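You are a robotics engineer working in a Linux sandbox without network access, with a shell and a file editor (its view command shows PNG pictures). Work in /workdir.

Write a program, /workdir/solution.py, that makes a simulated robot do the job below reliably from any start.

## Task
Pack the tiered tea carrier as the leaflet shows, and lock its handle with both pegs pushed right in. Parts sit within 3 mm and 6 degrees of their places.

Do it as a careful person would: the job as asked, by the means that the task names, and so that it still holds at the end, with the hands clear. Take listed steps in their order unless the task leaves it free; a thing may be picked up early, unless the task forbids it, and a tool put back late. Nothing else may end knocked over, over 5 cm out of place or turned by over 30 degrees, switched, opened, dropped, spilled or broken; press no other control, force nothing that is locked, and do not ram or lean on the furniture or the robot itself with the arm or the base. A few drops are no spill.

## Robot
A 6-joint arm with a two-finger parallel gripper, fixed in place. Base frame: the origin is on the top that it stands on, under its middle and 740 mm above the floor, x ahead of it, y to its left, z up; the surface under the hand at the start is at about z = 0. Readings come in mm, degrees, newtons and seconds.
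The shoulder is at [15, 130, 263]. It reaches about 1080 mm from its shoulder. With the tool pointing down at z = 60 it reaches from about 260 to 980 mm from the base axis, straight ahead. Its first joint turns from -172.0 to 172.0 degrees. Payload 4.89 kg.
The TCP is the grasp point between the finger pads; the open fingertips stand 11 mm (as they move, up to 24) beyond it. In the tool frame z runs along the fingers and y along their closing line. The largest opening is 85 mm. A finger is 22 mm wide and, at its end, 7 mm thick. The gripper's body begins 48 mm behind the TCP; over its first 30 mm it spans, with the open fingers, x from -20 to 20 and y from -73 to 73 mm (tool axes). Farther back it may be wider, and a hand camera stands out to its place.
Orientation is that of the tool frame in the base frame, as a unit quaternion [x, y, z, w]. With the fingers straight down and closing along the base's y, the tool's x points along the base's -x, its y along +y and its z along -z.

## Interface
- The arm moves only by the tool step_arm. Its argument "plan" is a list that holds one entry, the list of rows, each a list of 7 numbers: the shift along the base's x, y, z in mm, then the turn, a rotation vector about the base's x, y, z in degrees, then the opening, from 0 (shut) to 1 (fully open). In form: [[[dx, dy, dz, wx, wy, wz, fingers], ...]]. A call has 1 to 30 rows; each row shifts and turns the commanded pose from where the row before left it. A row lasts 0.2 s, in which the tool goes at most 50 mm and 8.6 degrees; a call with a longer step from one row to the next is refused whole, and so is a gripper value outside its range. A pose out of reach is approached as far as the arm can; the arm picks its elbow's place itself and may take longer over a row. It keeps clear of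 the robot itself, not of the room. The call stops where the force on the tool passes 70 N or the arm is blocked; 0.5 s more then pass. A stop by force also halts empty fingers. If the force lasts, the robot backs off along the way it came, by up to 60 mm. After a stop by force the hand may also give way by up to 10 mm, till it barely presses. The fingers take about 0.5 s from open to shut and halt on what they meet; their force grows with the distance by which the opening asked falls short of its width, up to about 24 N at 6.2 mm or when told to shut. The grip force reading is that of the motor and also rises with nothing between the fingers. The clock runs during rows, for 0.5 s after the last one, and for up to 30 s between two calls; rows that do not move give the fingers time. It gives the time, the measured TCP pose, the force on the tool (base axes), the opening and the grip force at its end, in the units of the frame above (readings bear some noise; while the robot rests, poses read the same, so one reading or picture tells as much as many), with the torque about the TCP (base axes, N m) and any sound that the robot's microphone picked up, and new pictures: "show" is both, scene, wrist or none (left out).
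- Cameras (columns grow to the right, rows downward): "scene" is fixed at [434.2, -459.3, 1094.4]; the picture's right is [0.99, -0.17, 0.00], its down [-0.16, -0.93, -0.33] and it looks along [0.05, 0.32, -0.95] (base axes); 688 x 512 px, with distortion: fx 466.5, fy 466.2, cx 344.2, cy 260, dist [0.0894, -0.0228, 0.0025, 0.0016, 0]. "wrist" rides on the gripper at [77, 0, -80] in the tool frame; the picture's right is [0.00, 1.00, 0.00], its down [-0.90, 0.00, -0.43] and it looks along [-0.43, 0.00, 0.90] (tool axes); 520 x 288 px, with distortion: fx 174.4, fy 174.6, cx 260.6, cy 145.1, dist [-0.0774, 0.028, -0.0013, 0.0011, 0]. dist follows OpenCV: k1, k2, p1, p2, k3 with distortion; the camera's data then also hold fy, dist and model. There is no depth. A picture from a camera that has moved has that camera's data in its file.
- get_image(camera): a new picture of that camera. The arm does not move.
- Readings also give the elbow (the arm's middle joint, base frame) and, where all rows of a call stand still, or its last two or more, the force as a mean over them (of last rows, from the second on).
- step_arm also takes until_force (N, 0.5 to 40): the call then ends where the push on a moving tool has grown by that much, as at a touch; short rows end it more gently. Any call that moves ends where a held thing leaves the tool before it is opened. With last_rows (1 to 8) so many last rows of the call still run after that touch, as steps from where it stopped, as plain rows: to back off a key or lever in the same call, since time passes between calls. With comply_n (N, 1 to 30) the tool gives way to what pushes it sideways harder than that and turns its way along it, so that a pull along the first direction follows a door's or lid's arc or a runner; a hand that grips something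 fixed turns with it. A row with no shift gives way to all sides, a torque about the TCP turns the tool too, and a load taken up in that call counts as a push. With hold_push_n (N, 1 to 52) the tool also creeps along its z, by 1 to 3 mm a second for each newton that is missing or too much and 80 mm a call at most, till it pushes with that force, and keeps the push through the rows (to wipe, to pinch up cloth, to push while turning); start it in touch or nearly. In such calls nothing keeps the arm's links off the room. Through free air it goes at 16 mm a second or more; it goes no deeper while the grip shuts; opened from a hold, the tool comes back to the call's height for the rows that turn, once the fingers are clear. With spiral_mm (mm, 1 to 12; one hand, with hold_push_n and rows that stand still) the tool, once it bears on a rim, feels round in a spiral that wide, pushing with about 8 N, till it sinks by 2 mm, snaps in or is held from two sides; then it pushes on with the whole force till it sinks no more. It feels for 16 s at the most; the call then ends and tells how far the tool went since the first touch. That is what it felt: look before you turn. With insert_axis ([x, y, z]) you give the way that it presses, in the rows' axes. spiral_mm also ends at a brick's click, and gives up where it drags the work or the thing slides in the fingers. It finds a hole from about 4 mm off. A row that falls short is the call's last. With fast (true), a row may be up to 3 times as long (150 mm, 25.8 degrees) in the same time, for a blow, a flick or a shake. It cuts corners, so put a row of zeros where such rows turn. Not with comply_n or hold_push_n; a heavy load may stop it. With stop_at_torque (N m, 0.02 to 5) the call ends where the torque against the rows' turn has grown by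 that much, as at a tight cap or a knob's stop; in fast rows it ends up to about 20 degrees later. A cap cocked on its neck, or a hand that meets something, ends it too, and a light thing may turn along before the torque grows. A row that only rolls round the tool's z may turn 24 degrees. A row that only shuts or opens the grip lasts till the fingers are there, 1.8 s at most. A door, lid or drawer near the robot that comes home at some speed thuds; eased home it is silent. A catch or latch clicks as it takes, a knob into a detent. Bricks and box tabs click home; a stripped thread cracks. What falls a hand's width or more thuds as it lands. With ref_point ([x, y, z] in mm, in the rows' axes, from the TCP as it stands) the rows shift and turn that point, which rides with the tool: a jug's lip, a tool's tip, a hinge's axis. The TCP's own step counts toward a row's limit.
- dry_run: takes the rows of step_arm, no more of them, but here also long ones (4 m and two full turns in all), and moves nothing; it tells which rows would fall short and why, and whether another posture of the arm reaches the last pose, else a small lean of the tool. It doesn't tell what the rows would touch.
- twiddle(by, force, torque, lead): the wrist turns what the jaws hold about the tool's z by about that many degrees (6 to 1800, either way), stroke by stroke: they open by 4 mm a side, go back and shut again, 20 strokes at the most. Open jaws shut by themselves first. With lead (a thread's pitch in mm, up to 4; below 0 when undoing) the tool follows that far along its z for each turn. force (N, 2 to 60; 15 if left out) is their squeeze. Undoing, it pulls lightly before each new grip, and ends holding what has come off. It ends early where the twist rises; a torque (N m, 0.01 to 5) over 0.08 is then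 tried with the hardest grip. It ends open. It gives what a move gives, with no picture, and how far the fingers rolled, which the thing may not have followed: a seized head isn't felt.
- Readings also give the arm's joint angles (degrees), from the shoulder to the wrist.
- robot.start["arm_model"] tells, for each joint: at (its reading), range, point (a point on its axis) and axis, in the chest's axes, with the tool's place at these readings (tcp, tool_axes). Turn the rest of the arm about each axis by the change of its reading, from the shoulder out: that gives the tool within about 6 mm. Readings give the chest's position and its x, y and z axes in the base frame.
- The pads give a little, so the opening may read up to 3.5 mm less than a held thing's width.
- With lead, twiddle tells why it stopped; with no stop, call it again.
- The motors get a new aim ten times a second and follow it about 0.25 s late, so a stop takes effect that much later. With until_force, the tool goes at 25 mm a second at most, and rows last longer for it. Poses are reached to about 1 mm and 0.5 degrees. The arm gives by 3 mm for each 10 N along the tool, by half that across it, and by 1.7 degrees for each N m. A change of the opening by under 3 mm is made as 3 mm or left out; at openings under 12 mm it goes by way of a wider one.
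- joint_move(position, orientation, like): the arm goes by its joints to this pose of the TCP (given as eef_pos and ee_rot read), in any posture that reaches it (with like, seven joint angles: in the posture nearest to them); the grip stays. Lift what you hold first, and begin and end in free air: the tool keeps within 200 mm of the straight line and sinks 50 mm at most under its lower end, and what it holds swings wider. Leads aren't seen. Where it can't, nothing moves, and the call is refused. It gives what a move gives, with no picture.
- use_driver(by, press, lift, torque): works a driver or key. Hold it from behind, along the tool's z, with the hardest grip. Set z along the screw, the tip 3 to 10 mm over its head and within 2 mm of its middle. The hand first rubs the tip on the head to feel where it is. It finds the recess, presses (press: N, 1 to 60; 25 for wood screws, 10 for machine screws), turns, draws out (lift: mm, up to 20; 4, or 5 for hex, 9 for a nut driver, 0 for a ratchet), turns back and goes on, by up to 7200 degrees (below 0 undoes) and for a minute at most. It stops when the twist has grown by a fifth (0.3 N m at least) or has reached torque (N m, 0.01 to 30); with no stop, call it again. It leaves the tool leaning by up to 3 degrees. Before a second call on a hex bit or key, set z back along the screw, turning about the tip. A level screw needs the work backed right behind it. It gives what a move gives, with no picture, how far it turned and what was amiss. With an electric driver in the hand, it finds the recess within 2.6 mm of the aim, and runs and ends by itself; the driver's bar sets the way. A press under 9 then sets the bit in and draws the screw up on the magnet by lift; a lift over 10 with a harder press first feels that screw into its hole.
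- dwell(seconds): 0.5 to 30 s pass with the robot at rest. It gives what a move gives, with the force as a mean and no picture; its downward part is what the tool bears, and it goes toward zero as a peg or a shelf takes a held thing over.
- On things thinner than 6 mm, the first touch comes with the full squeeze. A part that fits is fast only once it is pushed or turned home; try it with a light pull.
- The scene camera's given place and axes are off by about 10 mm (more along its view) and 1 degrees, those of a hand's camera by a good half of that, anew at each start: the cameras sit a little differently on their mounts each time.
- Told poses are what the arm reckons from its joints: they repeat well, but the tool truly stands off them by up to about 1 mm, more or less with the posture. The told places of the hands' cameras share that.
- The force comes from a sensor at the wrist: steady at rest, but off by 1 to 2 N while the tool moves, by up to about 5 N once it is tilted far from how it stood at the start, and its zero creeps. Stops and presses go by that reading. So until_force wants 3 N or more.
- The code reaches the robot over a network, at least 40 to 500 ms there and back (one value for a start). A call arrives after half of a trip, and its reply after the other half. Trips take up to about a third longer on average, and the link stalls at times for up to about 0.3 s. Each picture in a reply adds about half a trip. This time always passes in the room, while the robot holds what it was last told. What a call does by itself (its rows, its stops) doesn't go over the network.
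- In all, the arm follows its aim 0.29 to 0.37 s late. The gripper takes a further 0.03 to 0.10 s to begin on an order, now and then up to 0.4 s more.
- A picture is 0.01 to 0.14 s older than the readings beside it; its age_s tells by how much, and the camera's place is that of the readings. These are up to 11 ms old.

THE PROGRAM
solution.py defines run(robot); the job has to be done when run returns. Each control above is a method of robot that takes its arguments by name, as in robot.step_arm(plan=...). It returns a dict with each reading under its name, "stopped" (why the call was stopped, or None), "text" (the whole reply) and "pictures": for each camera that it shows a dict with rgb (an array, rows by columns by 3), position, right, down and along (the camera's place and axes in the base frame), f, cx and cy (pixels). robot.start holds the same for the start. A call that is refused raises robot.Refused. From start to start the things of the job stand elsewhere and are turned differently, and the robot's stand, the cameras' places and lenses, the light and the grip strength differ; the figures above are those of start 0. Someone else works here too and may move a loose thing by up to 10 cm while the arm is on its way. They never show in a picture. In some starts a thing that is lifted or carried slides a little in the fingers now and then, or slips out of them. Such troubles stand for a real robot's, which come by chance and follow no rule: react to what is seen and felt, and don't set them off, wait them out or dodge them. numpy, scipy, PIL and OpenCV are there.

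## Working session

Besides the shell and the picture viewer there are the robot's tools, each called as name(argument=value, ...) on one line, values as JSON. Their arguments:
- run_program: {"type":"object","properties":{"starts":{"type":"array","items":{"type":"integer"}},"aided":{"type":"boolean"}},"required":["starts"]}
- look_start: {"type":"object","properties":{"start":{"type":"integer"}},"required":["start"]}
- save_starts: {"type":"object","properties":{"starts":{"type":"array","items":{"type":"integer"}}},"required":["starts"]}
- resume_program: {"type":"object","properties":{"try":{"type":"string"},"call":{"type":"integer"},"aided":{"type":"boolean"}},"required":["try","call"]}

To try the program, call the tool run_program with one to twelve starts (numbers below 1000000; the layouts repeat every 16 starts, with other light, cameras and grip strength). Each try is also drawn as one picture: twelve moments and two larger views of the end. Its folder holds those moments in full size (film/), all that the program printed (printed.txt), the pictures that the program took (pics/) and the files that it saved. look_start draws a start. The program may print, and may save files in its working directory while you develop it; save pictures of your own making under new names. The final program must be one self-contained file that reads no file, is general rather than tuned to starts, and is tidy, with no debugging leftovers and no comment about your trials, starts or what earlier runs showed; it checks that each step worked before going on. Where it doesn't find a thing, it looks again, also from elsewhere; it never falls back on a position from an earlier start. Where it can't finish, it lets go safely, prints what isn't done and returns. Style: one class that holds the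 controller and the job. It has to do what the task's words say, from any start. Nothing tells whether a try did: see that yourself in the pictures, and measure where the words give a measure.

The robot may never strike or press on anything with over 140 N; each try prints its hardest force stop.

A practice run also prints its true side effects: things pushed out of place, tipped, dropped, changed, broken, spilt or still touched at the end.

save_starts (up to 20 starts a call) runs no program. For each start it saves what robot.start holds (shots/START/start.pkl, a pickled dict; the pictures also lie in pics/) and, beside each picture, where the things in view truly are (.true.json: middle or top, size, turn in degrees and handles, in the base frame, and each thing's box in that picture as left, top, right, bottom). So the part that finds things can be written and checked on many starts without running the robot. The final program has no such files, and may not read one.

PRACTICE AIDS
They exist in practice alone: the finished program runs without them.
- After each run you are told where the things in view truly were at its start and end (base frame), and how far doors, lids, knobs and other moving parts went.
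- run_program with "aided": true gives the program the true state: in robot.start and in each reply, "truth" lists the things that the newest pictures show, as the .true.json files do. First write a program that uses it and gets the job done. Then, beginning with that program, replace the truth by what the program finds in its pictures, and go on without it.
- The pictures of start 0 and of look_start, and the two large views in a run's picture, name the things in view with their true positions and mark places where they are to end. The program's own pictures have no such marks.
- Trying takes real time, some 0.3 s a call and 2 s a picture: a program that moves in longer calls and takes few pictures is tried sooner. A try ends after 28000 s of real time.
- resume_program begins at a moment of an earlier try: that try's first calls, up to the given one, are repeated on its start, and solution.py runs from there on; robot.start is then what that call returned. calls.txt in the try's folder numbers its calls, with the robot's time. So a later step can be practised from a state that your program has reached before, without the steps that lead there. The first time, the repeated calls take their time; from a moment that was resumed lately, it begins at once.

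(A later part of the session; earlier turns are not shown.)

run_program(starts=[0,3,6,7,9,12], aided=true)

```text
start 0: the program ran to its end; ended at 662 s after 268 calls; force stops 0; side effects: none; picture: runs/017_start0/film.png
truly, at the start (base frame, mm): carrier frame middle [523.0, -25.0, 84.0], turned 46.0 degrees; caddy tier middle [413.0, 185.0, 26.0], turned -90.0 degrees; green tea caddy middle [337.0, -29.0, 17.0], turned -76.0 degrees; yellow tea caddy middle [260.0, 300.0, 17.0], turned 5.0 degrees; cup tier middle [218.0, 104.0, 26.0], turned -40.0 degrees; tasting cup middle [729.0, -485.0, 17.0], turned 174.0 degrees; tasting cup middle [691.0, -370.0, 17.0], turned -95.0 degrees; tasting cup middle [798.0, -224.0, 17.0], turned 94.0 degrees; carrier lid middle [719.0, -125.0, 16.0], turned 136.0 degrees; carrier handle middle [317.0, -134.0, 26.0], turned 133.0 degrees; locking peg middle [458.0, -195.0, 10.0], turned 52.0 degrees; locking peg middle [533.0, -196.0, 10.0], turned -171.0 degrees
truly, at the end (base frame, mm): carrier frame middle [523.0, -26.0, 84.0], turned 45.0 degrees; caddy tier middle [523.0, -26.0, 39.0], turned -135.0 degrees; cup tier middle [523.0, -26.0, 85.0], turned 45.0 degrees; tasting cup middle [596.0, -102.0, 19.0], turned -38.0 degrees; tasting cup middle [490.0, -60.0, 84.0], turned -6.0 degrees; tasting cup middle [522.0, -25.0, 84.0], turned 134.0 degrees; carrier lid middle [719.0, -125.0, 16.0], turned 136.0 degrees; carrier handle middle [317.0, -134.0, 26.0], turned 133.0 degrees; locking peg middle [458.0, -195.0, 10.0], turned 52.0 degrees; locking peg middle [533.0, -196.0, 10.0], turned -171.0 degrees; tea carrier leaflet middle [850.0, 45.0, 133.0], turned -49.0 degrees
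Not done, because there is no way to hold the cup. Still to be packed: cup, lid, handle, peg, peg.

start 3: the program ran to its end; ended at 1280 s after 482 calls; force stops 0; side effects: none; picture: runs/017_start3/film.png
truly, at the start (base frame, mm): carrier frame middle [483.0, 305.0, 84.0], turned 133.0 degrees; caddy tier middle [251.0, 415.0, 26.0], turned -170.0 degrees; green tea caddy middle [-31.0, 213.0, 17.0], turned -30.0 degrees; yellow tea caddy middle [6.0, 314.0, 17.0], turned -121.0 degrees; cup tier middle [237.0, 195.0, 26.0], turned -30.0 degrees; tasting cup middle [677.0, 466.0, 17.0], turned 163.0 degrees; tasting cup middle [893.0, 194.0, 17.0], turned -128.0 degrees; tasting cup middle [686.0, 56.0, 17.0], turned 2.0 degrees; carrier lid middle [902.0, 412.0, 16.0], turned 141.0 degrees; carrier handle middle [524.0, 101.0, 26.0], turned -5.0 degrees; locking peg middle [719.0, 378.0, 10.0], turned -27.0 degrees; locking peg middle [813.0, 231.0, 10.0], turned 99.0 degrees
truly, at the end (base frame, mm): carrier frame middle [481.0, 306.0, 84.0], turned 134.0 degrees; caddy tier middle [481.0, 306.0, 39.0], turned 134.0 degrees; cup tier middle [481.0, 306.0, 85.0], turned 134.0 degrees; carrier lid middle [480.0, 307.0, 121.0], turned -46.0 degrees; carrier handle middle [481.0, 305.0, 165.0], turned 133.0 degrees; locking peg middle [542.0, 242.0, 161.0], turned -46.0 degrees; locking peg middle [420.0, 370.0, 161.0], turned 133.0 degrees

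start 6: the program ran to its end; ended at 2242 s after 877 calls; force stops 0; side effects: none; picture: runs/017_start6/film.png
truly, at the start (base frame, mm): carrier frame middle [473.0, 367.0, 84.0], turned 83.0 degrees; caddy tier middle [244.0, 446.0, 26.0], turned -174.0 degrees; green tea caddy middle [124.0, 200.0, 17.0], turned 142.0 degrees; yellow tea caddy middle [67.0, 375.0, 17.0], turned -99.0 degrees; cup tier middle [279.0, 215.0, 26.0], turned -14.0 degrees; tasting cup middle [894.0, 280.0, 17.0], turned 61.0 degrees; tasting cup middle [949.0, 419.0, 17.0], turned 121.0 degrees; tasting cup middle [704.0, 191.0, 17.0], turned -18.0 degrees; carrier lid middle [736.0, 362.0, 16.0], turned -156.0 degrees; carrier handle middle [568.0, 154.0, 26.0], turned 137.0 degrees; locking peg middle [596.0, 395.0, 10.0], turned -76.0 degrees; locking peg middle [786.0, 241.0, 10.0], turned -86.0 degrees
truly, at the end (base frame, mm): carrier frame middle [473.0, 367.0, 84.0], turned 83.0 degrees; caddy tier middle [474.0, 367.0, 39.0], turned -97.0 degrees; cup tier middle [473.0, 367.0, 85.0], turned -97.0 degrees; carrier lid middle [474.0, 368.0, 121.0], turned -97.0 degrees; carrier handle middle [473.0, 368.0, 165.0], turned 83.0 degrees; locking peg middle [389.0, 567.0, 22.0], turned 23.0 degrees; locking peg middle [463.0, 279.0, 161.0], turned -97.0 degrees
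Not done, because the fingers didn't close on the peg. Still to be packed: peg.

start 7: the program ran to its end; ended at 336 s after 133 calls; force stops 0; side effects: none; picture: runs/017_start7/film.png
truly, at the start (base frame, mm): carrier frame middle [454.0, -368.0, 84.0], turned -161.0 degrees; caddy tier middle [466.0, -166.0, 26.0], turned -82.0 degrees; green tea caddy middle [2.0, -381.0, 17.0], turned 154.0 degrees; yellow tea caddy middle [326.0, -173.0, 17.0], turned 177.0 degrees; cup tier middle [212.0, -228.0, 26.0], turned -87.0 degrees; tasting cup middle [296.0, -954.0, 17.0], turned 171.0 degrees; tasting cup middle [105.0, -877.0, 17.0], turned -33.0 degrees; tasting cup middle [12.0, -676.0, 17.0], turned 92.0 degrees; carrier lid middle [318.0, -625.0, 16.0], turned -7.0 degrees; carrier handle middle [118.0, -459.0, 26.0], turned -111.0 degrees; locking peg middle [244.0, -510.0, 10.0], turned 120.0 degrees; locking peg middle [285.0, -738.0, 10.0], turned 83.0 degrees
truly, at the end (base frame, mm): carrier frame middle [454.0, -368.0, 84.0], turned -161.0 degrees; caddy tier middle [465.0, -167.0, 26.0], turned -83.0 degrees; green tea caddy middle [2.0, -381.0, 17.0], turned 154.0 degrees; yellow tea caddy middle [326.0, -173.0, 17.0], turned 177.0 degrees; cup tier middle [212.0, -228.0, 26.0], turned -87.0 degrees; tasting cup middle [296.0, -954.0, 17.0], turned 171.0 degrees; tasting cup middle [105.0, -877.0, 17.0], turned -33.0 degrees; tasting cup middle [12.0, -676.0, 17.0], turned 92.0 degrees; carrier lid middle [318.0, -625.0, 16.0], turned -7.0 degrees; carrier handle middle [118.0, -459.0, 26.0], turned -111.0 degrees; locking peg middle [244.0, -510.0, 10.0], turned 120.0 degrees; locking peg middle [285.0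, -738.0, 10.0], turned 83.0 degrees
Not done, because the carrier can't be made out. Still to be packed: caddy tier, green caddy, yellow caddy, cup tier, cup, cup, cup, lid, handle, peg, peg.

start 9: the program ran to its end; ended at 1017 s after 421 calls; force stops 0; side effects: tc cup2 broken; picture: runs/017_start9/film.png
truly, at the start (base frame, mm): carrier frame middle [701.0, -173.0, 84.0], turned -54.0 degrees; caddy tier middle [566.0, 44.0, 26.0], turned -12.0 degrees; green tea caddy middle [289.0, 133.0, 17.0], turned -165.0 degrees; yellow tea caddy middle [422.0, 186.0, 17.0], turned 63.0 degrees; cup tier middle [249.0, -52.0, 26.0], turned -27.0 degrees; tasting cup middle [500.0, -305.0, 17.0], turned 56.0 degrees; tasting cup middle [913.0, -482.0, 17.0], turned 102.0 degrees; tasting cup middle [548.0, -468.0, 17.0], turned 17.0 degrees; carrier lid middle [828.0, -355.0, 16.0], turned -124.0 degrees; carrier handle middle [376.0, -377.0, 26.0], turned 151.0 degrees; locking peg middle [550.0, -189.0, 10.0], turned -132.0 degrees; locking peg middle [653.0, -470.0, 10.0], turned 22.0 degrees
truly, at the end (base frame, mm): carrier frame middle [701.0, -173.0, 84.0], turned -54.0 degrees; caddy tier middle [701.0, -173.0, 39.0], turned -54.0 degrees; cup tier middle [701.0, -173.0, 85.0], turned -54.0 degrees; tasting cup middle [700.0, -173.0, 84.0], turned -125.0 degrees; tasting cup middle [729.0, -211.0, 84.0], turned 114.0 degrees; tasting cup middle [-769.0, -9773.0, -60737.0], turned -147.0 degrees; carrier lid middle [828.0, -355.0, 16.0], turned -124.0 degrees; carrier handle middle [376.0, -377.0, 26.0], turned 151.0 degrees; locking peg middle [550.0, -189.0, 10.0], turned -132.0 degrees; locking peg middle [653.0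, -470.0, 10.0], turned 22.0 degrees; pale slat middle [-40.0, 421.0, 7.0], turned 45.0 degrees; pale slat middle [-59.0, 464.0, 7.0], turned 45.0 degrees; dark slat middle [-96.0, 489.0, 7.0], turned 45.0 degrees
Not done, because the fingers didn't close on the cup. Still to be packed: cup, lid, handle, peg, peg.

start 12: the program ran to its end; ended at 1078 s after 389 calls; force stops 0; side effects: none; picture: runs/017_start12/film.png
truly, at the start (base frame, mm): carrier frame middle [428.0, -41.0, 84.0], turned -26.0 degrees; caddy tier middle [473.0, 290.0, 26.0], turned -118.0 degrees; yellow tea caddy middle [262.0, 321.0, 17.0], turned 43.0 degrees; cup tier middle [256.0, 94.0, 26.0], turned -32.0 degrees; tasting cup middle [636.0, -320.0, 17.0], turned 27.0 degrees; tasting cup middle [791.0, -181.0, 17.0], turned -87.0 degrees; tasting cup middle [802.0, -339.0, 17.0], turned -3.0 degrees; carrier lid middle [647.0, -101.0, 16.0], turned 49.0 degrees; carrier handle middle [298.0, -189.0, 26.0], turned -14.0 degrees; locking peg middle [422.0, -270.0, 10.0], turned 56.0 degrees; locking peg middle [698.0, -238.0, 10.0], turned 156.0 degrees
truly, at the end (base frame, mm): carrier frame middle [429.0, -42.0, 84.0], turned -26.0 degrees; caddy tier middle [428.0, -42.0, 39.0], turned 153.0 degrees; cup tier middle [428.0, -42.0, 85.0], turned -27.0 degrees; carrier lid middle [428.0, -41.0, 121.0], turned -27.0 degrees; carrier handle middle [428.0, -41.0, 165.0], turned -27.0 degrees; locking peg middle [508.0, -81.0, 161.0], turned -26.0 degrees; locking peg middle [349.0, -2.0, 161.0], turned 154.0 degrees
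```

```bash
cd /workdir; for s in 0 3 12; do echo "== $s"; grep -E "DROPPED|EXAM|TROUBLE|SET DOWN|track .* False|stop:" runs/017_start$s/log.txt | grep -v "slipped out" | sed 's/\.0//g' | cut -c1-120 | uniq -f1 | head -40; done
```

```text
== 0
[49]   stop: None [('heard', 'thud')] (-0.8 -0.4 0) 85.2
[49] DROPPED green caddy (383 -33 259)
[65]  EXAM green caddy 4 r0.93 tilt 1 z -0 | true tilt 0 z 17 err (0 -0 -1)
[89]   stop: None [('heard', 'thud')] (-0.3 -0.1 -0.2) 84.8
[89] DROPPED yellow caddy (465 270 257)
[103]  EXAM yellow caddy 4 r0.89 tilt 1 z -0 | true tilt 0 z 17 err (-0 0 -1)
[127] DROPPED cup tier (545 125 230)
[142]  EXAM cup tier 4 r0.91 tilt 7 z 9 | true tilt 7 z 34 err (0 -0 0)
[168]   stop: None [('heard', 'thud')] (-0.1 -0.4 0.7) 85.2
[168] DROPPED cup (598 -64 220)
[182]  EXAM cup 4 r0.84 tilt 0 z 0 | true tilt 0 z 17 err (-0 -0 -0)
[205]   stop: None [('heard', 'thud')] (-0.1 0.2 0.7) 85.2
[205] DROPPED cup (674 -314 222)
[219]  EXAM cup 4 r0.84 tilt 0 z 1 | true tilt 0 z 17 err (0 -0 0)
[243]   stop: None [('heard', 'thud')] (0.2 0.1 0.4) 85.2
[243] DROPPED cup (622 -71 222)
[257]  EXAM cup on its side 4 r0.80 tilt 85 z 0 | true tilt 85 z 19 err (0 -0 0)
[258] TROUBLE there is no way to hold the cup
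== 3
[33]   stop: None [('heard', 'thud')] (0.3 -1.2 0.1) 85
[33] DROPPED caddy tier (270 461 228)
[62]   stop: None [('heard', 'thud')] (-0.5 -0.4 -1.3) 85.3
[62] DROPPED green caddy (56 522 260)
[76]  EXAM green caddy 4 r0.89 tilt 1 z -1 | true tilt 0 z 17 err (-0 -1 -1)
[103]   stop: None [('heard', 'thud')] (-0.1 0.2 0.4) 85.3
[103] DROPPED yellow caddy (307 453 258)
[117]  EXAM yellow caddy 4 r0.90 tilt 1 z -1 | true tilt 0 z 17 err (-0 -0 -1)
[163]   stop: None [('heard', 'thud')] (0.3 0.1 0.5) 85.3
[163] DROPPED cup (524 339 220)
[177]  EXAM cup 4 none (584 282 16) ([689, 502, 17], 180)
[183]  EXAM cup 4 none (465 189 150) ([686, 56, 17], 0)
[189]  EXAM cup 4 none (527 205 196) ([686, 56, 17], 0)
[205]  EXAM cup upside down 4 r0.77 tilt 177 z 3 | true tilt 180 z 17 err (0 0 2)
[228] DROPPED cup (812 227 221)
[242]  EXAM cup 4 r0.88 tilt 1 z 0 | true tilt 0 z 17 err (-0 0 -0)
[262]  track cup upside down True (0 0 0) False
[275]  SET DOWN
[288]  EXAM cup on its side 4 r0.77 tilt 82 z 1 | true tilt 85 z 19 err (-0 0 1)
[291]  track cup on its side True (0 0 0) False
[304]  SET DOWN
[316]  EXAM cup 4 r0.89 tilt 0 z 0 | true tilt 0 z 17 err (-0 0 -0)
[324]   stop: None [('heard', 'thud')] (-0.2 1.1 -0.2) 85.3
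[324] DROPPED cup (288 407 221)
[338]  EXAM cup 4 r0.88 tilt 0 z 1 | true tilt 0 z 17 err (-1 -1 0)
[394]   stop: None [('heard', 'thud')] (0.7 0.6 0.1) 85.3
[394] DROPPED peg (714 350 206)
[408]  EXAM peg 4 r0.81 tilt 1 z -0 | true tilt 0 z 10 err (-0 0 -1)
[434]  track peg False (-14.7 57.1 15.5) 0.66
[442]   stop: None [('heard', 'thud')] (0.3 0.3 0.5) 85.3
[442] DROPPED peg (742 335 206)
[457]  EXAM peg 4 r0.69 tilt 2 z -0 | true tilt 0 z 10 err (-1 -0 -1)
== 12
[31]   stop: None [('heard', 'thud')] (-0.7 0.4 0) 85.2
[31] DROPPED caddy tier (427 314 228)
[59]   stop: None [('heard', 'thud')] (-0.5 0.7 -1.1) 85.2
[59] DROPPED green caddy (422 170 220)
[73]  EXAM green caddy 4 r0.91 tilt 0 z -0 | true tilt 0 z 17 err (0 -0 -1)
[99]   stop: None [('heard', 'thud')] (-0.4 0.9 -0.5) 84.8
[99] DROPPED yellow caddy (336 245 219)
[114]  EXAM yellow caddy 4 r0.88 tilt 0 z -0 | true tilt 0 z 17 err (0 -0 -1)
[155]   stop: None [('heard', 'thud')] (0.2 0.1 0.2) 84.8
[155] DROPPED cup (560 -172 261)
[168]  EXAM cup 4 r0.87 tilt 1 z 1 | true tilt 0 z 17 err (0 -0 0)
[192]   stop: None [('heard', 'thud')] (-0.2 0.8 0.3) 85.2
[192] DROPPED cup (530 -81 221)
[206]  EXAM cup 4 r0.84 tilt 1 z 0 | true tilt 0 z 17 err (-0 -1 -0)
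[230]   stop: None [('heard', 'thud')] (-0.1 0.6 -0.4) 85.2
[230] DROPPED cup (668 -186 222)
[244]  EXAM cup 4 r0.86 tilt 1 z 1 | true tilt 0 z 17 err (-0 -1 0)
[301]   stop: None [('heard', 'thud')] (-0.1 0.5 -0.2) 85.2
[301] DROPPED peg (432 -255 207)
[316]  EXAM peg 4 r0.72 tilt 3 z 0 | true tilt 0 z 10 err (-1 -0 -0)
[348]   stop: None [('heard', 'thud')] (0.6 0.8 0.2) 85.2
[348] DROPPED peg (634 -163 249)
[363]  EXAM peg 4 r0.76 tilt 2 z -0 | true tilt 0 z 10 err (0 -1 -0)
```

```bash
cd /workdir; grep -vE " at \(" runs/017_start7/log.txt | sed 's/\.0//g' | cut -c1-150 | head -36
```

```text
[12] mount (0.7 8.1 0.8)(-0.6 -0.1 0.1) 4
[13] leaflet (552 -748 -84)
[15] leaflet (576 -716 -84)
[23] mount (0.3 7.1 0.9)(-0.7 -0.1 0.1) 5
[23] stock [('frame', '(453 -368 19)'), ('caddy tier', '(465 -167 98)'), ('green caddy', '(1 -381 -20)'), ('yellow caddy', '(325 -174 -20)'), ('cup ti
[24] GRASP caddy tier ('(-19 484 44 -82 -0 -0)', 1) cpu 0.2 t 87.9
[25]  track caddy tier True (0.3 0.2 -0) 0.57
[26]  track caddy tier True (0 -0.3 -0.1) 0.57
[28]  closed 5.9 (0.2 -0.4 0.1) 0.64/57
[32]  carrier (0.3 -0.2 0)(0 0 -0) False 0.62/5
[34]  carrier (0 0 0)(0 0 0) False 00/0
[34] TROUBLE the carrier can't be made out
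[38]  carrier (0.2 -0.1 0)(0 0 -0) False 0.57/4
[40]  carrier (0 -0 0)(0 0 0) False 00/0
[40] TROUBLE the carrier can't be made out
[50]  SET DOWN
[51] GRASP caddy tier ('(-16 415 44 8 0 0)', 1) cpu 0.3 t 156.5
[52]  track caddy tier True (-0.6 0 -0.1) 0.66
[53]  track caddy tier True (0.1 -0.1 0) 0.72
[55]  closed 5.9 (-0 0.5 -0.1) 0.64/56
[58]  carrier (-0.1 -0.1 -0)(0 -0 0) False 0.57/4
[60]  carrier (0 0 0)(0 0 -0) False 00/0
[60] TROUBLE the carrier can't be made out
[64]  carrier (-0.1 0 -0)(-0 -0 0) False 0.62/5
[66]  carrier (0 0 0)(0 0 -0) False 00/0
[66] TROUBLE the carrier can't be made out
[77]  SET DOWN
[78] GRASP caddy tier ('(-19 484 44 -83 0 0)', 1) cpu 0.3 t 213
[79]  track caddy tier True (-0.9 -0.4 -0.1) 0.5
[80]  track caddy tier True (0 -0.1 0) 0.55
[82]  closed 5.9 (-0.3 -0.5 0.1) 0.63/56
[86]  carrier (0.2 0 0)(-0 0 0) False 0.62/5
[88]  carrier (0 0 -0)(0 -0 -0) False 00/0
[88] TROUBLE the carrier can't be made out
[92]  carrier (0 0 -0)(-0 0 0) False 0.57/4
[94]  carrier (-0 -0 -0)(0 0 -0) False 00/0
```

```bash
cd /workdir && ls && ls dev runs | head -120 && wc -l src/*.py && cat build.sh
```

```text
build.sh
dev
pics
runs
shots
solution.py
src
start0
v
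dev:
base.py
crop.py
data.py
drops.py
dry.pkl
ed.py
ex1.py
ex2.py
ex3.py
ex4.py
fake.py
fit1.pkl
fit2.pkl
fitdim.py
hook.py
hook_drop.py
hook_dropdata.py
kin.py
lay.py
models.py
mont.py
mounts.pkl
p1.py
p2.py
p3.py
sol_014.py
src_014
sv.py
t1.py
t10.py
t11.py
t12.py
t13.py
t14.py
t15.py
t16.py
t17.py
t18.py
t19.py
t2.py
t20.py
t21.py
t22.py
t23.py
t24.py
t25.py
t26.py
t27.py
t28.py
t3.py
t4.py
t5.py
t6.py
t7.py
t8.py
t9.py
tail.py
vt.py

runs:
002_start0
003_start0
005_start13
006_start16
006_start17
006_start18
006_start19
006_start20
006_start21
006_start22
006_start23
007_start24
007_start25
007_start26
007_start27
007_start28
007_start29
007_start30
007_start31
008_start4
009_start4
010_start4
011_start0
011_start10
011_start3
011_start8
012_start0
012_start1
012_start11
012_start12
012_start13
012_start15
012_start2
012_start3
012_start5
012_start6
012_start7
012_start9
013_start13
013_start7
014_start10
014_start11
014_start13
014_start14
014_start15
014_start17
014_start3
014_start4
014_start5
014_start6
014_start7
014_start8
015_start0
015_start1
015_start12
015_start16
015_start2
015_start9
016_start10
   78 src/a_geom.py
  225 src/b_shapes.py
  459 src/c_vision.py
  246 src/d_arm.py
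  692 src/e_job.py
 1700 total
#!/bin/bash
cd /workdir
cat src/a_geom.py src/b_shapes.py src/c_vision.py src/d_arm.py src/e_job.py > solution.py
[ "$1" = dev ] && cat dev/tail.py >> solution.py
python3 -c "import ast;ast.parse(open('solution.py').read())"
```

```bash
cd /workdir && cat src/a_geom.py src/b_shapes.py
```

```text
"""Pack the tiered tea carrier and lock its handle with both pegs.

Lengths are in mm and angles in degrees. A pose is a 4 x 4 matrix in the base frame. A part's
own frame has its origin in the middle of its underside and its x along its length.
"""
import itertools
from functools import partial
from types import SimpleNamespace

import cv2
import numpy as np
from scipy.ndimage import uniform_filter
from scipy.optimize import minimize
from scipy.spatial.transform import Rotation


# ---------------------------------------------------------------- poses

def pose(x=0.0, y=0.0, z=0.0, yaw=0.0, pitch=0.0, roll=0.0):
    T = np.eye(4)
    T[:3, :3] = Rotation.from_euler("ZYX", [yaw, pitch, roll], degrees=True).as_matrix()
    T[:3, 3] = x, y, z
    return T


def twist(step):
    """The pose of a small step: a shift, then a rotation vector in radians."""
    T = np.eye(4)
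    T[:3, :3] = Rotation.from_rotvec(step[3:]).as_matrix()
    T[:3, 3] = step[:3]
    return T


def untwist(T):
    return np.r_[T[:3, 3], Rotation.from_matrix(T[:3, :3]).as_rotvec()]


def inv(T):
    return np.linalg.inv(T)


def carry(T, points):
    return points @ np.swapaxes(T[..., :3, :3], -1, -2) + T[..., None, :3, 3]


def wrap(angle, period=360.0):
    return (angle + period / 2) % period - period / 2


def yaw_of(T):
    return np.degrees(np.arctan2(T[1, 0], T[0, 0]))


def tilt_of(T):
    return np.degrees(np.arccos(np.clip(T[2, 2], -1, 1)))


def gap(A, B):
    """The level distance between two poses."""
    return np.linalg.norm(A[:2, 3] - B[:2, 3])


def ring(radius, count, z=0.0, x=0.0):
    a = (np.arange(count) + 0.5) * 2 * np.pi / count
    return np.c_[x + radius * np.cos(a), radius * np.sin(a), np.full(count, z)]


def lattice(xs, ys, zs):
    return np.array(list(itertools.product(xs, ys, zs)), float)


def corners(box):
    return lattice(box[0:2], box[2:4], box[4:6])


def cheapest(options, costs, count):
    """The few options that cost least, in order; an endless cost rules one out."""
    return [options[i] for i in np.argsort(costs)[:count] if np.isfinite(costs[i])]

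# ---------------------------------------------------------------- the parts' shapes
# A box is (x0, x1, y0, y1, z0, z1). An edge sample is a row of 13 numbers: its place, its
# direction, the normals of the two faces that meet there, and its sort.

SMOOTH, CREASE, BRIGHT_RIM = 0, 1, 2


def both_ends(*boxes):
    return [b for x0, x1, *rest in boxes for b in ((x0, x1, *rest), (-x1, -x0, *rest))]


def rim_boxes(a, b, inner_a, inner_b, z0, z1):
    return both_ends((inner_a, a, -b, b, z0, z1)) + [(-a, a, inner_b, b, z0, z1), (-a, a, -b, -inner_b, z0, z1)]


def box_edges(boxes, spacing):
    """Samples of the outward edges of a body that is made of boxes."""
    rows, eye, solid = [], np.eye(3), np.array(boxes, float).reshape(-1, 3, 2)
    for box, axis, i, j in itertools.product(solid, range(3), (0, 1), (0, 1)):
        u, v = (axis + 1) % 3, (axis + 2) % 3
        length = box[axis, 1] - box[axis, 0]
        count = max(1, round(length / spacing))
        for k in range(count):
            place = eye[axis] * (box[axis, 0] + length * (k + 0.5) / count) + eye[u] * box[u, i] + eye[v] * box[v, j]
            rows.append([*place, *eye[axis], *eye[u] * (2 * i - 1), *eye[v] * (2 * j - 1), CREASE])
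    edges = np.unique(np.array(rows), axis=0)
    for a, b in ((1, 1), (1, -1), (-1, 1)):
        probe = (edges[:, :3] + 0.2 * (a * edges[:, 6:9] + b * edges[:, 9:12]))[:, None]
        edges = edges[~((probe > solid[..., 0]) & (probe < solid[..., 1])).all(2).any(1)]
    return edges


def circle_edge(radius, z, count, x=0.0, up=1, outward=1, sort=CREASE):
    out = ring(1, count)
    face = np.tile([0, 0, up], (count, 1))
    return np.c_[ring(radius, count, z, x), np.cross(face, out), face, outward * out, np.full(count, sort)]


def side_edges(radius, z, flare=0.0, count=48):
    """Samples round a turned wall; only those on the outline show."""
    out = ring(1, count)
    facets = [carry(pose(yaw=turn * 180 / count), out) - [0, 0, flare] for turn in (-1, 1)]
    return np.c_[ring(radius, count, z), out * flare + [0, 0, 1], *facets, np.full(count, SMOOTH)]


def round_boxes(radius, z0, z1):
    return [(-radius * a, radius * a, -radius * b, radius * b, z0, z1) for a, b in ((0.92, 0.38), (0.7, 0.7), (0.38, 0.92))]


def box_halo(x0, x1, b, top, margin, spacing=20):
    """Rows (x, y, height, outward x, outward y) of places just beside an oblong."""
    xs = np.linspace(x0, x1, int((x1 - x0) / spacing) + 4)[1:-1]
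    ys = np.linspace(-b, b, int(2 * b / spacing) + 4)[1:-1]
    return np.array([(x, s * (b + margin), top, 0, s) for x in xs for s in (-1, 1)]
                    + [(x + s * margin, y, top, s, 0) for y in ys for x, s in ((x0, -1), (x1, 1))], float)


def moved_boxes(boxes, T):
    points = np.array([carry(T, corners(box)) for box in boxes])
    return np.stack([points.min(1), points.max(1)], 2).reshape(-1, 6)


def moved_edges(edges, T):
    return np.c_[carry(T, edges[:, :3]), (edges[:, 3:12].reshape(-1, 3, 3) @ T[:3, :3].T).reshape(-1, 9), edges[:, 12]]


def hull(boxes):
    return np.c_[boxes[:, 0::2].min(0), boxes[:, 1::2].max(0)].reshape(1, 6)


def round_halo(radius, top):
    return np.c_[ring(radius, 16, top), ring(1, 16)[:, :2]]


def make_body(boxes, lumps, period, **more):
    """boxes: for keeping clear; lumps: convex pieces, by their corners; period: the turn that leaves the part the same."""
    middle = (lumps.min((0, 1)) + lumps.max((0, 1))) / 2
    return SimpleNamespace(boxes=boxes, lumps=lumps, period=period, middle=middle, size=np.linalg.norm(lumps - middle, axis=2).max(), **more)


def make_shape(boxes, edges, skin, halo, period, cell, colours, profile=()):
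    """skin: (colour, points) that show from above; cell: the step of a search for the part;
    colours: what its middle may look like; profile: the radii and heights of a turned part."""
    lumps = [np.vstack([ring(radius, 20, z) for radius, z in profile])] if profile else [corners(box) for box in boxes]
    return make_body(np.array(boxes, float), np.array(lumps), period, edges=np.vstack(edges), skin=skin, halo=halo,
                     cell=cell, colours=colours, height=skin[-1][1][0, 2])


def tier_shape(pockets, radius, ribs):
    boxes = rim_boxes(80, 55, 74, 49, 5, 51) + [(-80, 80, -55, 55, 5, 14)]
    edges = [box_edges(boxes, 7)] + [circle_edge(radius, 14, 20, x, outward=-1) for x in pockets]
    rim = np.vstack([lattice(range(-60, 61, 20), (-52, 52), [51]), lattice((-77, 77), range(-40, 41, 20), [51])])
    skin = [("red", rim), ("red", np.vstack([ring(radius / 2, 5, 10, x) for x in pockets])),
            ("gold", np.vstack([lattice(ribs, (-14, 0, 14), [14]), lattice((-30, 0, 30), (-29, 29), [14])]))]
    return make_shape(boxes + [(-73, 73, -48, 48, 0, 5)], edges, skin, box_halo(-80, 80, 55, 51, 7), 180, 6, ("red", "gold"))


def frame_shape():
    boxes = rim_boxes(97, 63, 74, 49, 0, 18) + [(-97, 97, -63, 63, 0, 13)]
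    boxes += both_ends((82.3, 91.7, -17.8, 17.8, 0, 139), (82.3, 91.7, -10, 10, 0, 166.5))
    skin = [("dark", lattice(range(-90, 91, 30), (-56, -20, 20, 56), [18])),
            ("dark", lattice((-87, 87), (-6, 6), (60, 100, 135, 155)))]
    return make_shape(boxes, [box_edges(boxes, 7)], skin, box_halo(-97, 97, 63, 18, 8), 180, 7, ("dark",))


def lid_shape():
    boxes = [(-80, 80, -55, 55, 5, 13)]
    edges = [box_edges(boxes, 6), circle_edge(9.3, 31, 14)]
    skin = [("red", lattice((-75, -55, -35, 35, 55, 75), (-50, -28, 0, 28, 50), [13])), ("red", lattice([0], (-34, 34), [13]))]
    boxes += [(-73, 73, -48, 48, 0, 5)] + round_boxes(10, 13, 31)
    return make_shape(boxes, edges, skin, box_halo(-80, 80, 55, 13, 7), 180, 6, ("red", "yellow"))


def handle_shape():
    boxes = [(-81.2, 81.2, -18, 18, 0, 12), (-114, 114, 11, 18, 0, 12), (-114, 114, -18, -11, 0, 12),
             (-62, 62, -7, 7, 38, 52), (-62.5, 62.5, -8.9, 8.9, 40, 50)]
    boxes += both_ends((92.8, 114, -18, 18, 0, 12), (48.5, 59.5, -7, 7, 12, 38))
    skin = [("dark", lattice((-108, -72, -40, -15, 15, 40, 72, 108), (-12, 12), [12])), ("dark", lattice(range(-56, 57, 28), [0], [48]))]
    return make_shape(boxes, [box_edges(boxes, 5)], skin, box_halo(-114, 114, 18, 12, 7), 180, 5, ("dark",))


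def peg_shape():
    """The origin is under the head's middle and the shank points along x."""
    boxes = [(-8.6, 8.6, -7.6, 7.6, 0.4, 19.6), (8.6, 29, -4, 4, 1, 8)]
    tip = [(33.7, y, z, 0, 1, 0, 1, 0, 0, 0, 0, s, CREASE) for y in (-1.2, 0, 1.2) for z, s in ((2.6, -1), (6.4, 1))]
    edges = box_edges(boxes, 2.5)
    skin = [("tan", lattice((-4, 4), (-4, 4), [17])), ("tan", lattice((14, 19, 24, 29), [0], [6]))]
    head, shank = box_halo(-9, 9, 8, 20, 5, 9), box_halo(9, 34, 4, 8, 5, 9)
    halo = np.vstack([head[head[:, 3] < 1], shank[shank[:, 3] > -1]])
    return make_shape(boxes + [(29, 34, -2, 2, 2.5, 6.5)], [edges[edges[:, 0] < 28.9], tip], skin, halo, 360, 3, ("tan",))


def caddy_shape(colour):
    edges = [circle_edge(23.7, 33, 40), circle_edge(23.3, 0.5, 24, up=-1)] + [side_edges(23.7, z) for z in (6, 13, 20, 27)]
    skin = [(colour, np.vstack([ring(19, 10, 33), ring(8, 4, 33)]))]
    return make_shape(round_boxes(23.5, 0, 33), edges, skin, round_halo(29, 33), 0, 4, (colour,), ((23.5, 0), (23.7, 33)))


def cup_shape():
    edges = [circle_edge(20, 32.7, 32, sort=BRIGHT_RIM), circle_edge(17.7, 32.7, 32, outward=-1, sort=BRIGHT_RIM)]
    edges += [side_edges(r, z, 0.1) for r, z in ((18, 14), (18.7, 20))]
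    skin = [("white", np.vstack([ring(18, 12, 33), ring(8, 4, 33)]))]
    boxes, profile = round_boxes(18.5, 12, 32) + round_boxes(15, 0, 12), ((13.8, 0), (16.3, 3), (17.9, 8), (19.9, 33))
    return make_shape(boxes, edges, skin, round_halo(25, 33), 0, 3, ("white",), profile)


SHAPES = {
    "frame": frame_shape(),
    "caddy tier": tier_shape((-34, 34), 25, (-5, 0, 5)),
    "cup tier": tier_shape((-47, 0, 47), 18.7, (-23.5, 23.5)),
    "lid": lid_shape(),
    "handle": handle_shape(),
    "green caddy": caddy_shape("green"),
    "yellow caddy": caddy_shape("yellow"),
    "cup": cup_shape(),
    "peg": peg_shape(),
}
KINDS = list(SHAPES)

# How a small part may lie after a fall. Each lie comes from an earlier one by a turn about z and a tip backwards about y.
# Then follow the height of the part's middle in both, and the width along y and the period in the new one.
LIES = {
    "peg on end": ("peg", 0, 90, 10, 9, 16, 360),
    "peg upside down": ("peg on end", 0, 90, 9, 10, 16, 360),
    "peg on its left side": ("peg on end", 90, 90, 9, 8, 20, 360),
    "peg on its right side": ("peg on end", -90, 90, 9, 8, 20, 360),
    "cup on its side": ("cup", 0, 85, 20, 18.9, 39, 360),
    "cup upside down": ("cup on its side", 0, 95, 18.9, 13, 39, 0),
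    "green caddy on its side": ("green caddy", 0, 90, 16.5, 23.7, 47.5, 360),
    "green caddy upside down": ("green caddy on its side", 0, 90, 23.7, 16.5, 47.5, 0),
    "yellow caddy on its side": ("yellow caddy", 0, 90, 16.5, 23.7, 47.5, 360),
    "yellow caddy upside down": ("yellow caddy on its side", 0, 90, 23.7, 16.5, 47.5, 0),
}


def tip_over(lie):
    """The pose that the frame of the earlier lie has in this one."""
    _, turn, tip, before, after, *_ = LIES[lie]
    return pose(z=after, pitch=-tip) @ pose(z=-before, yaw=turn)


def own_frame(lie):
    """The pose that a part's own frame has in the frame of one of its lies."""
    return tip_over(lie) @ own_frame(LIES[lie][0]) if lie in LIES else np.eye(4)


def lying_shape(lie):
    shape = SHAPES[next(kind for kind in KINDS if lie.startswith(kind + " "))]
    T = own_frame(lie)
    return make_body(moved_boxes(shape.boxes, T), carry(T, shape.lumps), LIES[lie][6])


SHAPES.update({lie: lying_shape(lie) for lie in LIES})

LEAFLET = np.array([[-210, 210, -3, 3, 0, 297]], float), pose(y=-67, roll=-26.8)
LEAFLET_TILES = carry(LEAFLET[1], lattice(range(-220, 220, 44), [0], range(-8, 297, 44))[:, None] + corners((0, 44, -4, 4, 0, 44)))
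BEHIND_LEAFLET = np.array([[-210, 210, 0, 130, 0, 120], [-1500, 1500, 130, 400, 0, 1500]], float)

# The leaflet's steps: each part with its place in the frame.
STEPS = [
    ("caddy tier", pose(z=13)),
    ("green caddy", pose(-34, 0, 22.5)),
    ("yellow caddy", pose(34, 0, 22.5)),
    ("cup tier", pose(z=59)),
    ("cup", pose(0, 0, 68.5)),
    ("cup", pose(-47, 0, 68.5)),
    ("cup", pose(47, 0, 68.5)),
    ("lid", pose(z=105)),
    ("handle", pose(z=139)),
    ("peg", pose(-100.6, 0, 151)),
    ("peg", pose(100.6, 0, 151, 180)),
]


def joined(members):
    """One shape from shapes at poses that are about square to one another, less the edges where they touch."""
    boxes, edges = [], []
    for shape, T in members:
        boxes.append(moved_boxes(shape.boxes, pose(*T[:3, 3], 180 * round(yaw_of(T) / 180))))
        edges.append(moved_edges(shape.edges, T))
    for i, j in itertools.permutations(range(len(members)), 2):
        points = edges[i][:, None, :3]
        edges[i] = edges[i][~((points > boxes[j][:, 0::2] - 1.2) & (points < boxes[j][:, 1::2] + 1.2)).all(2).any(1)]
    return SimpleNamespace(boxes=np.vstack(boxes), edges=np.vstack(edges), period=180)
```

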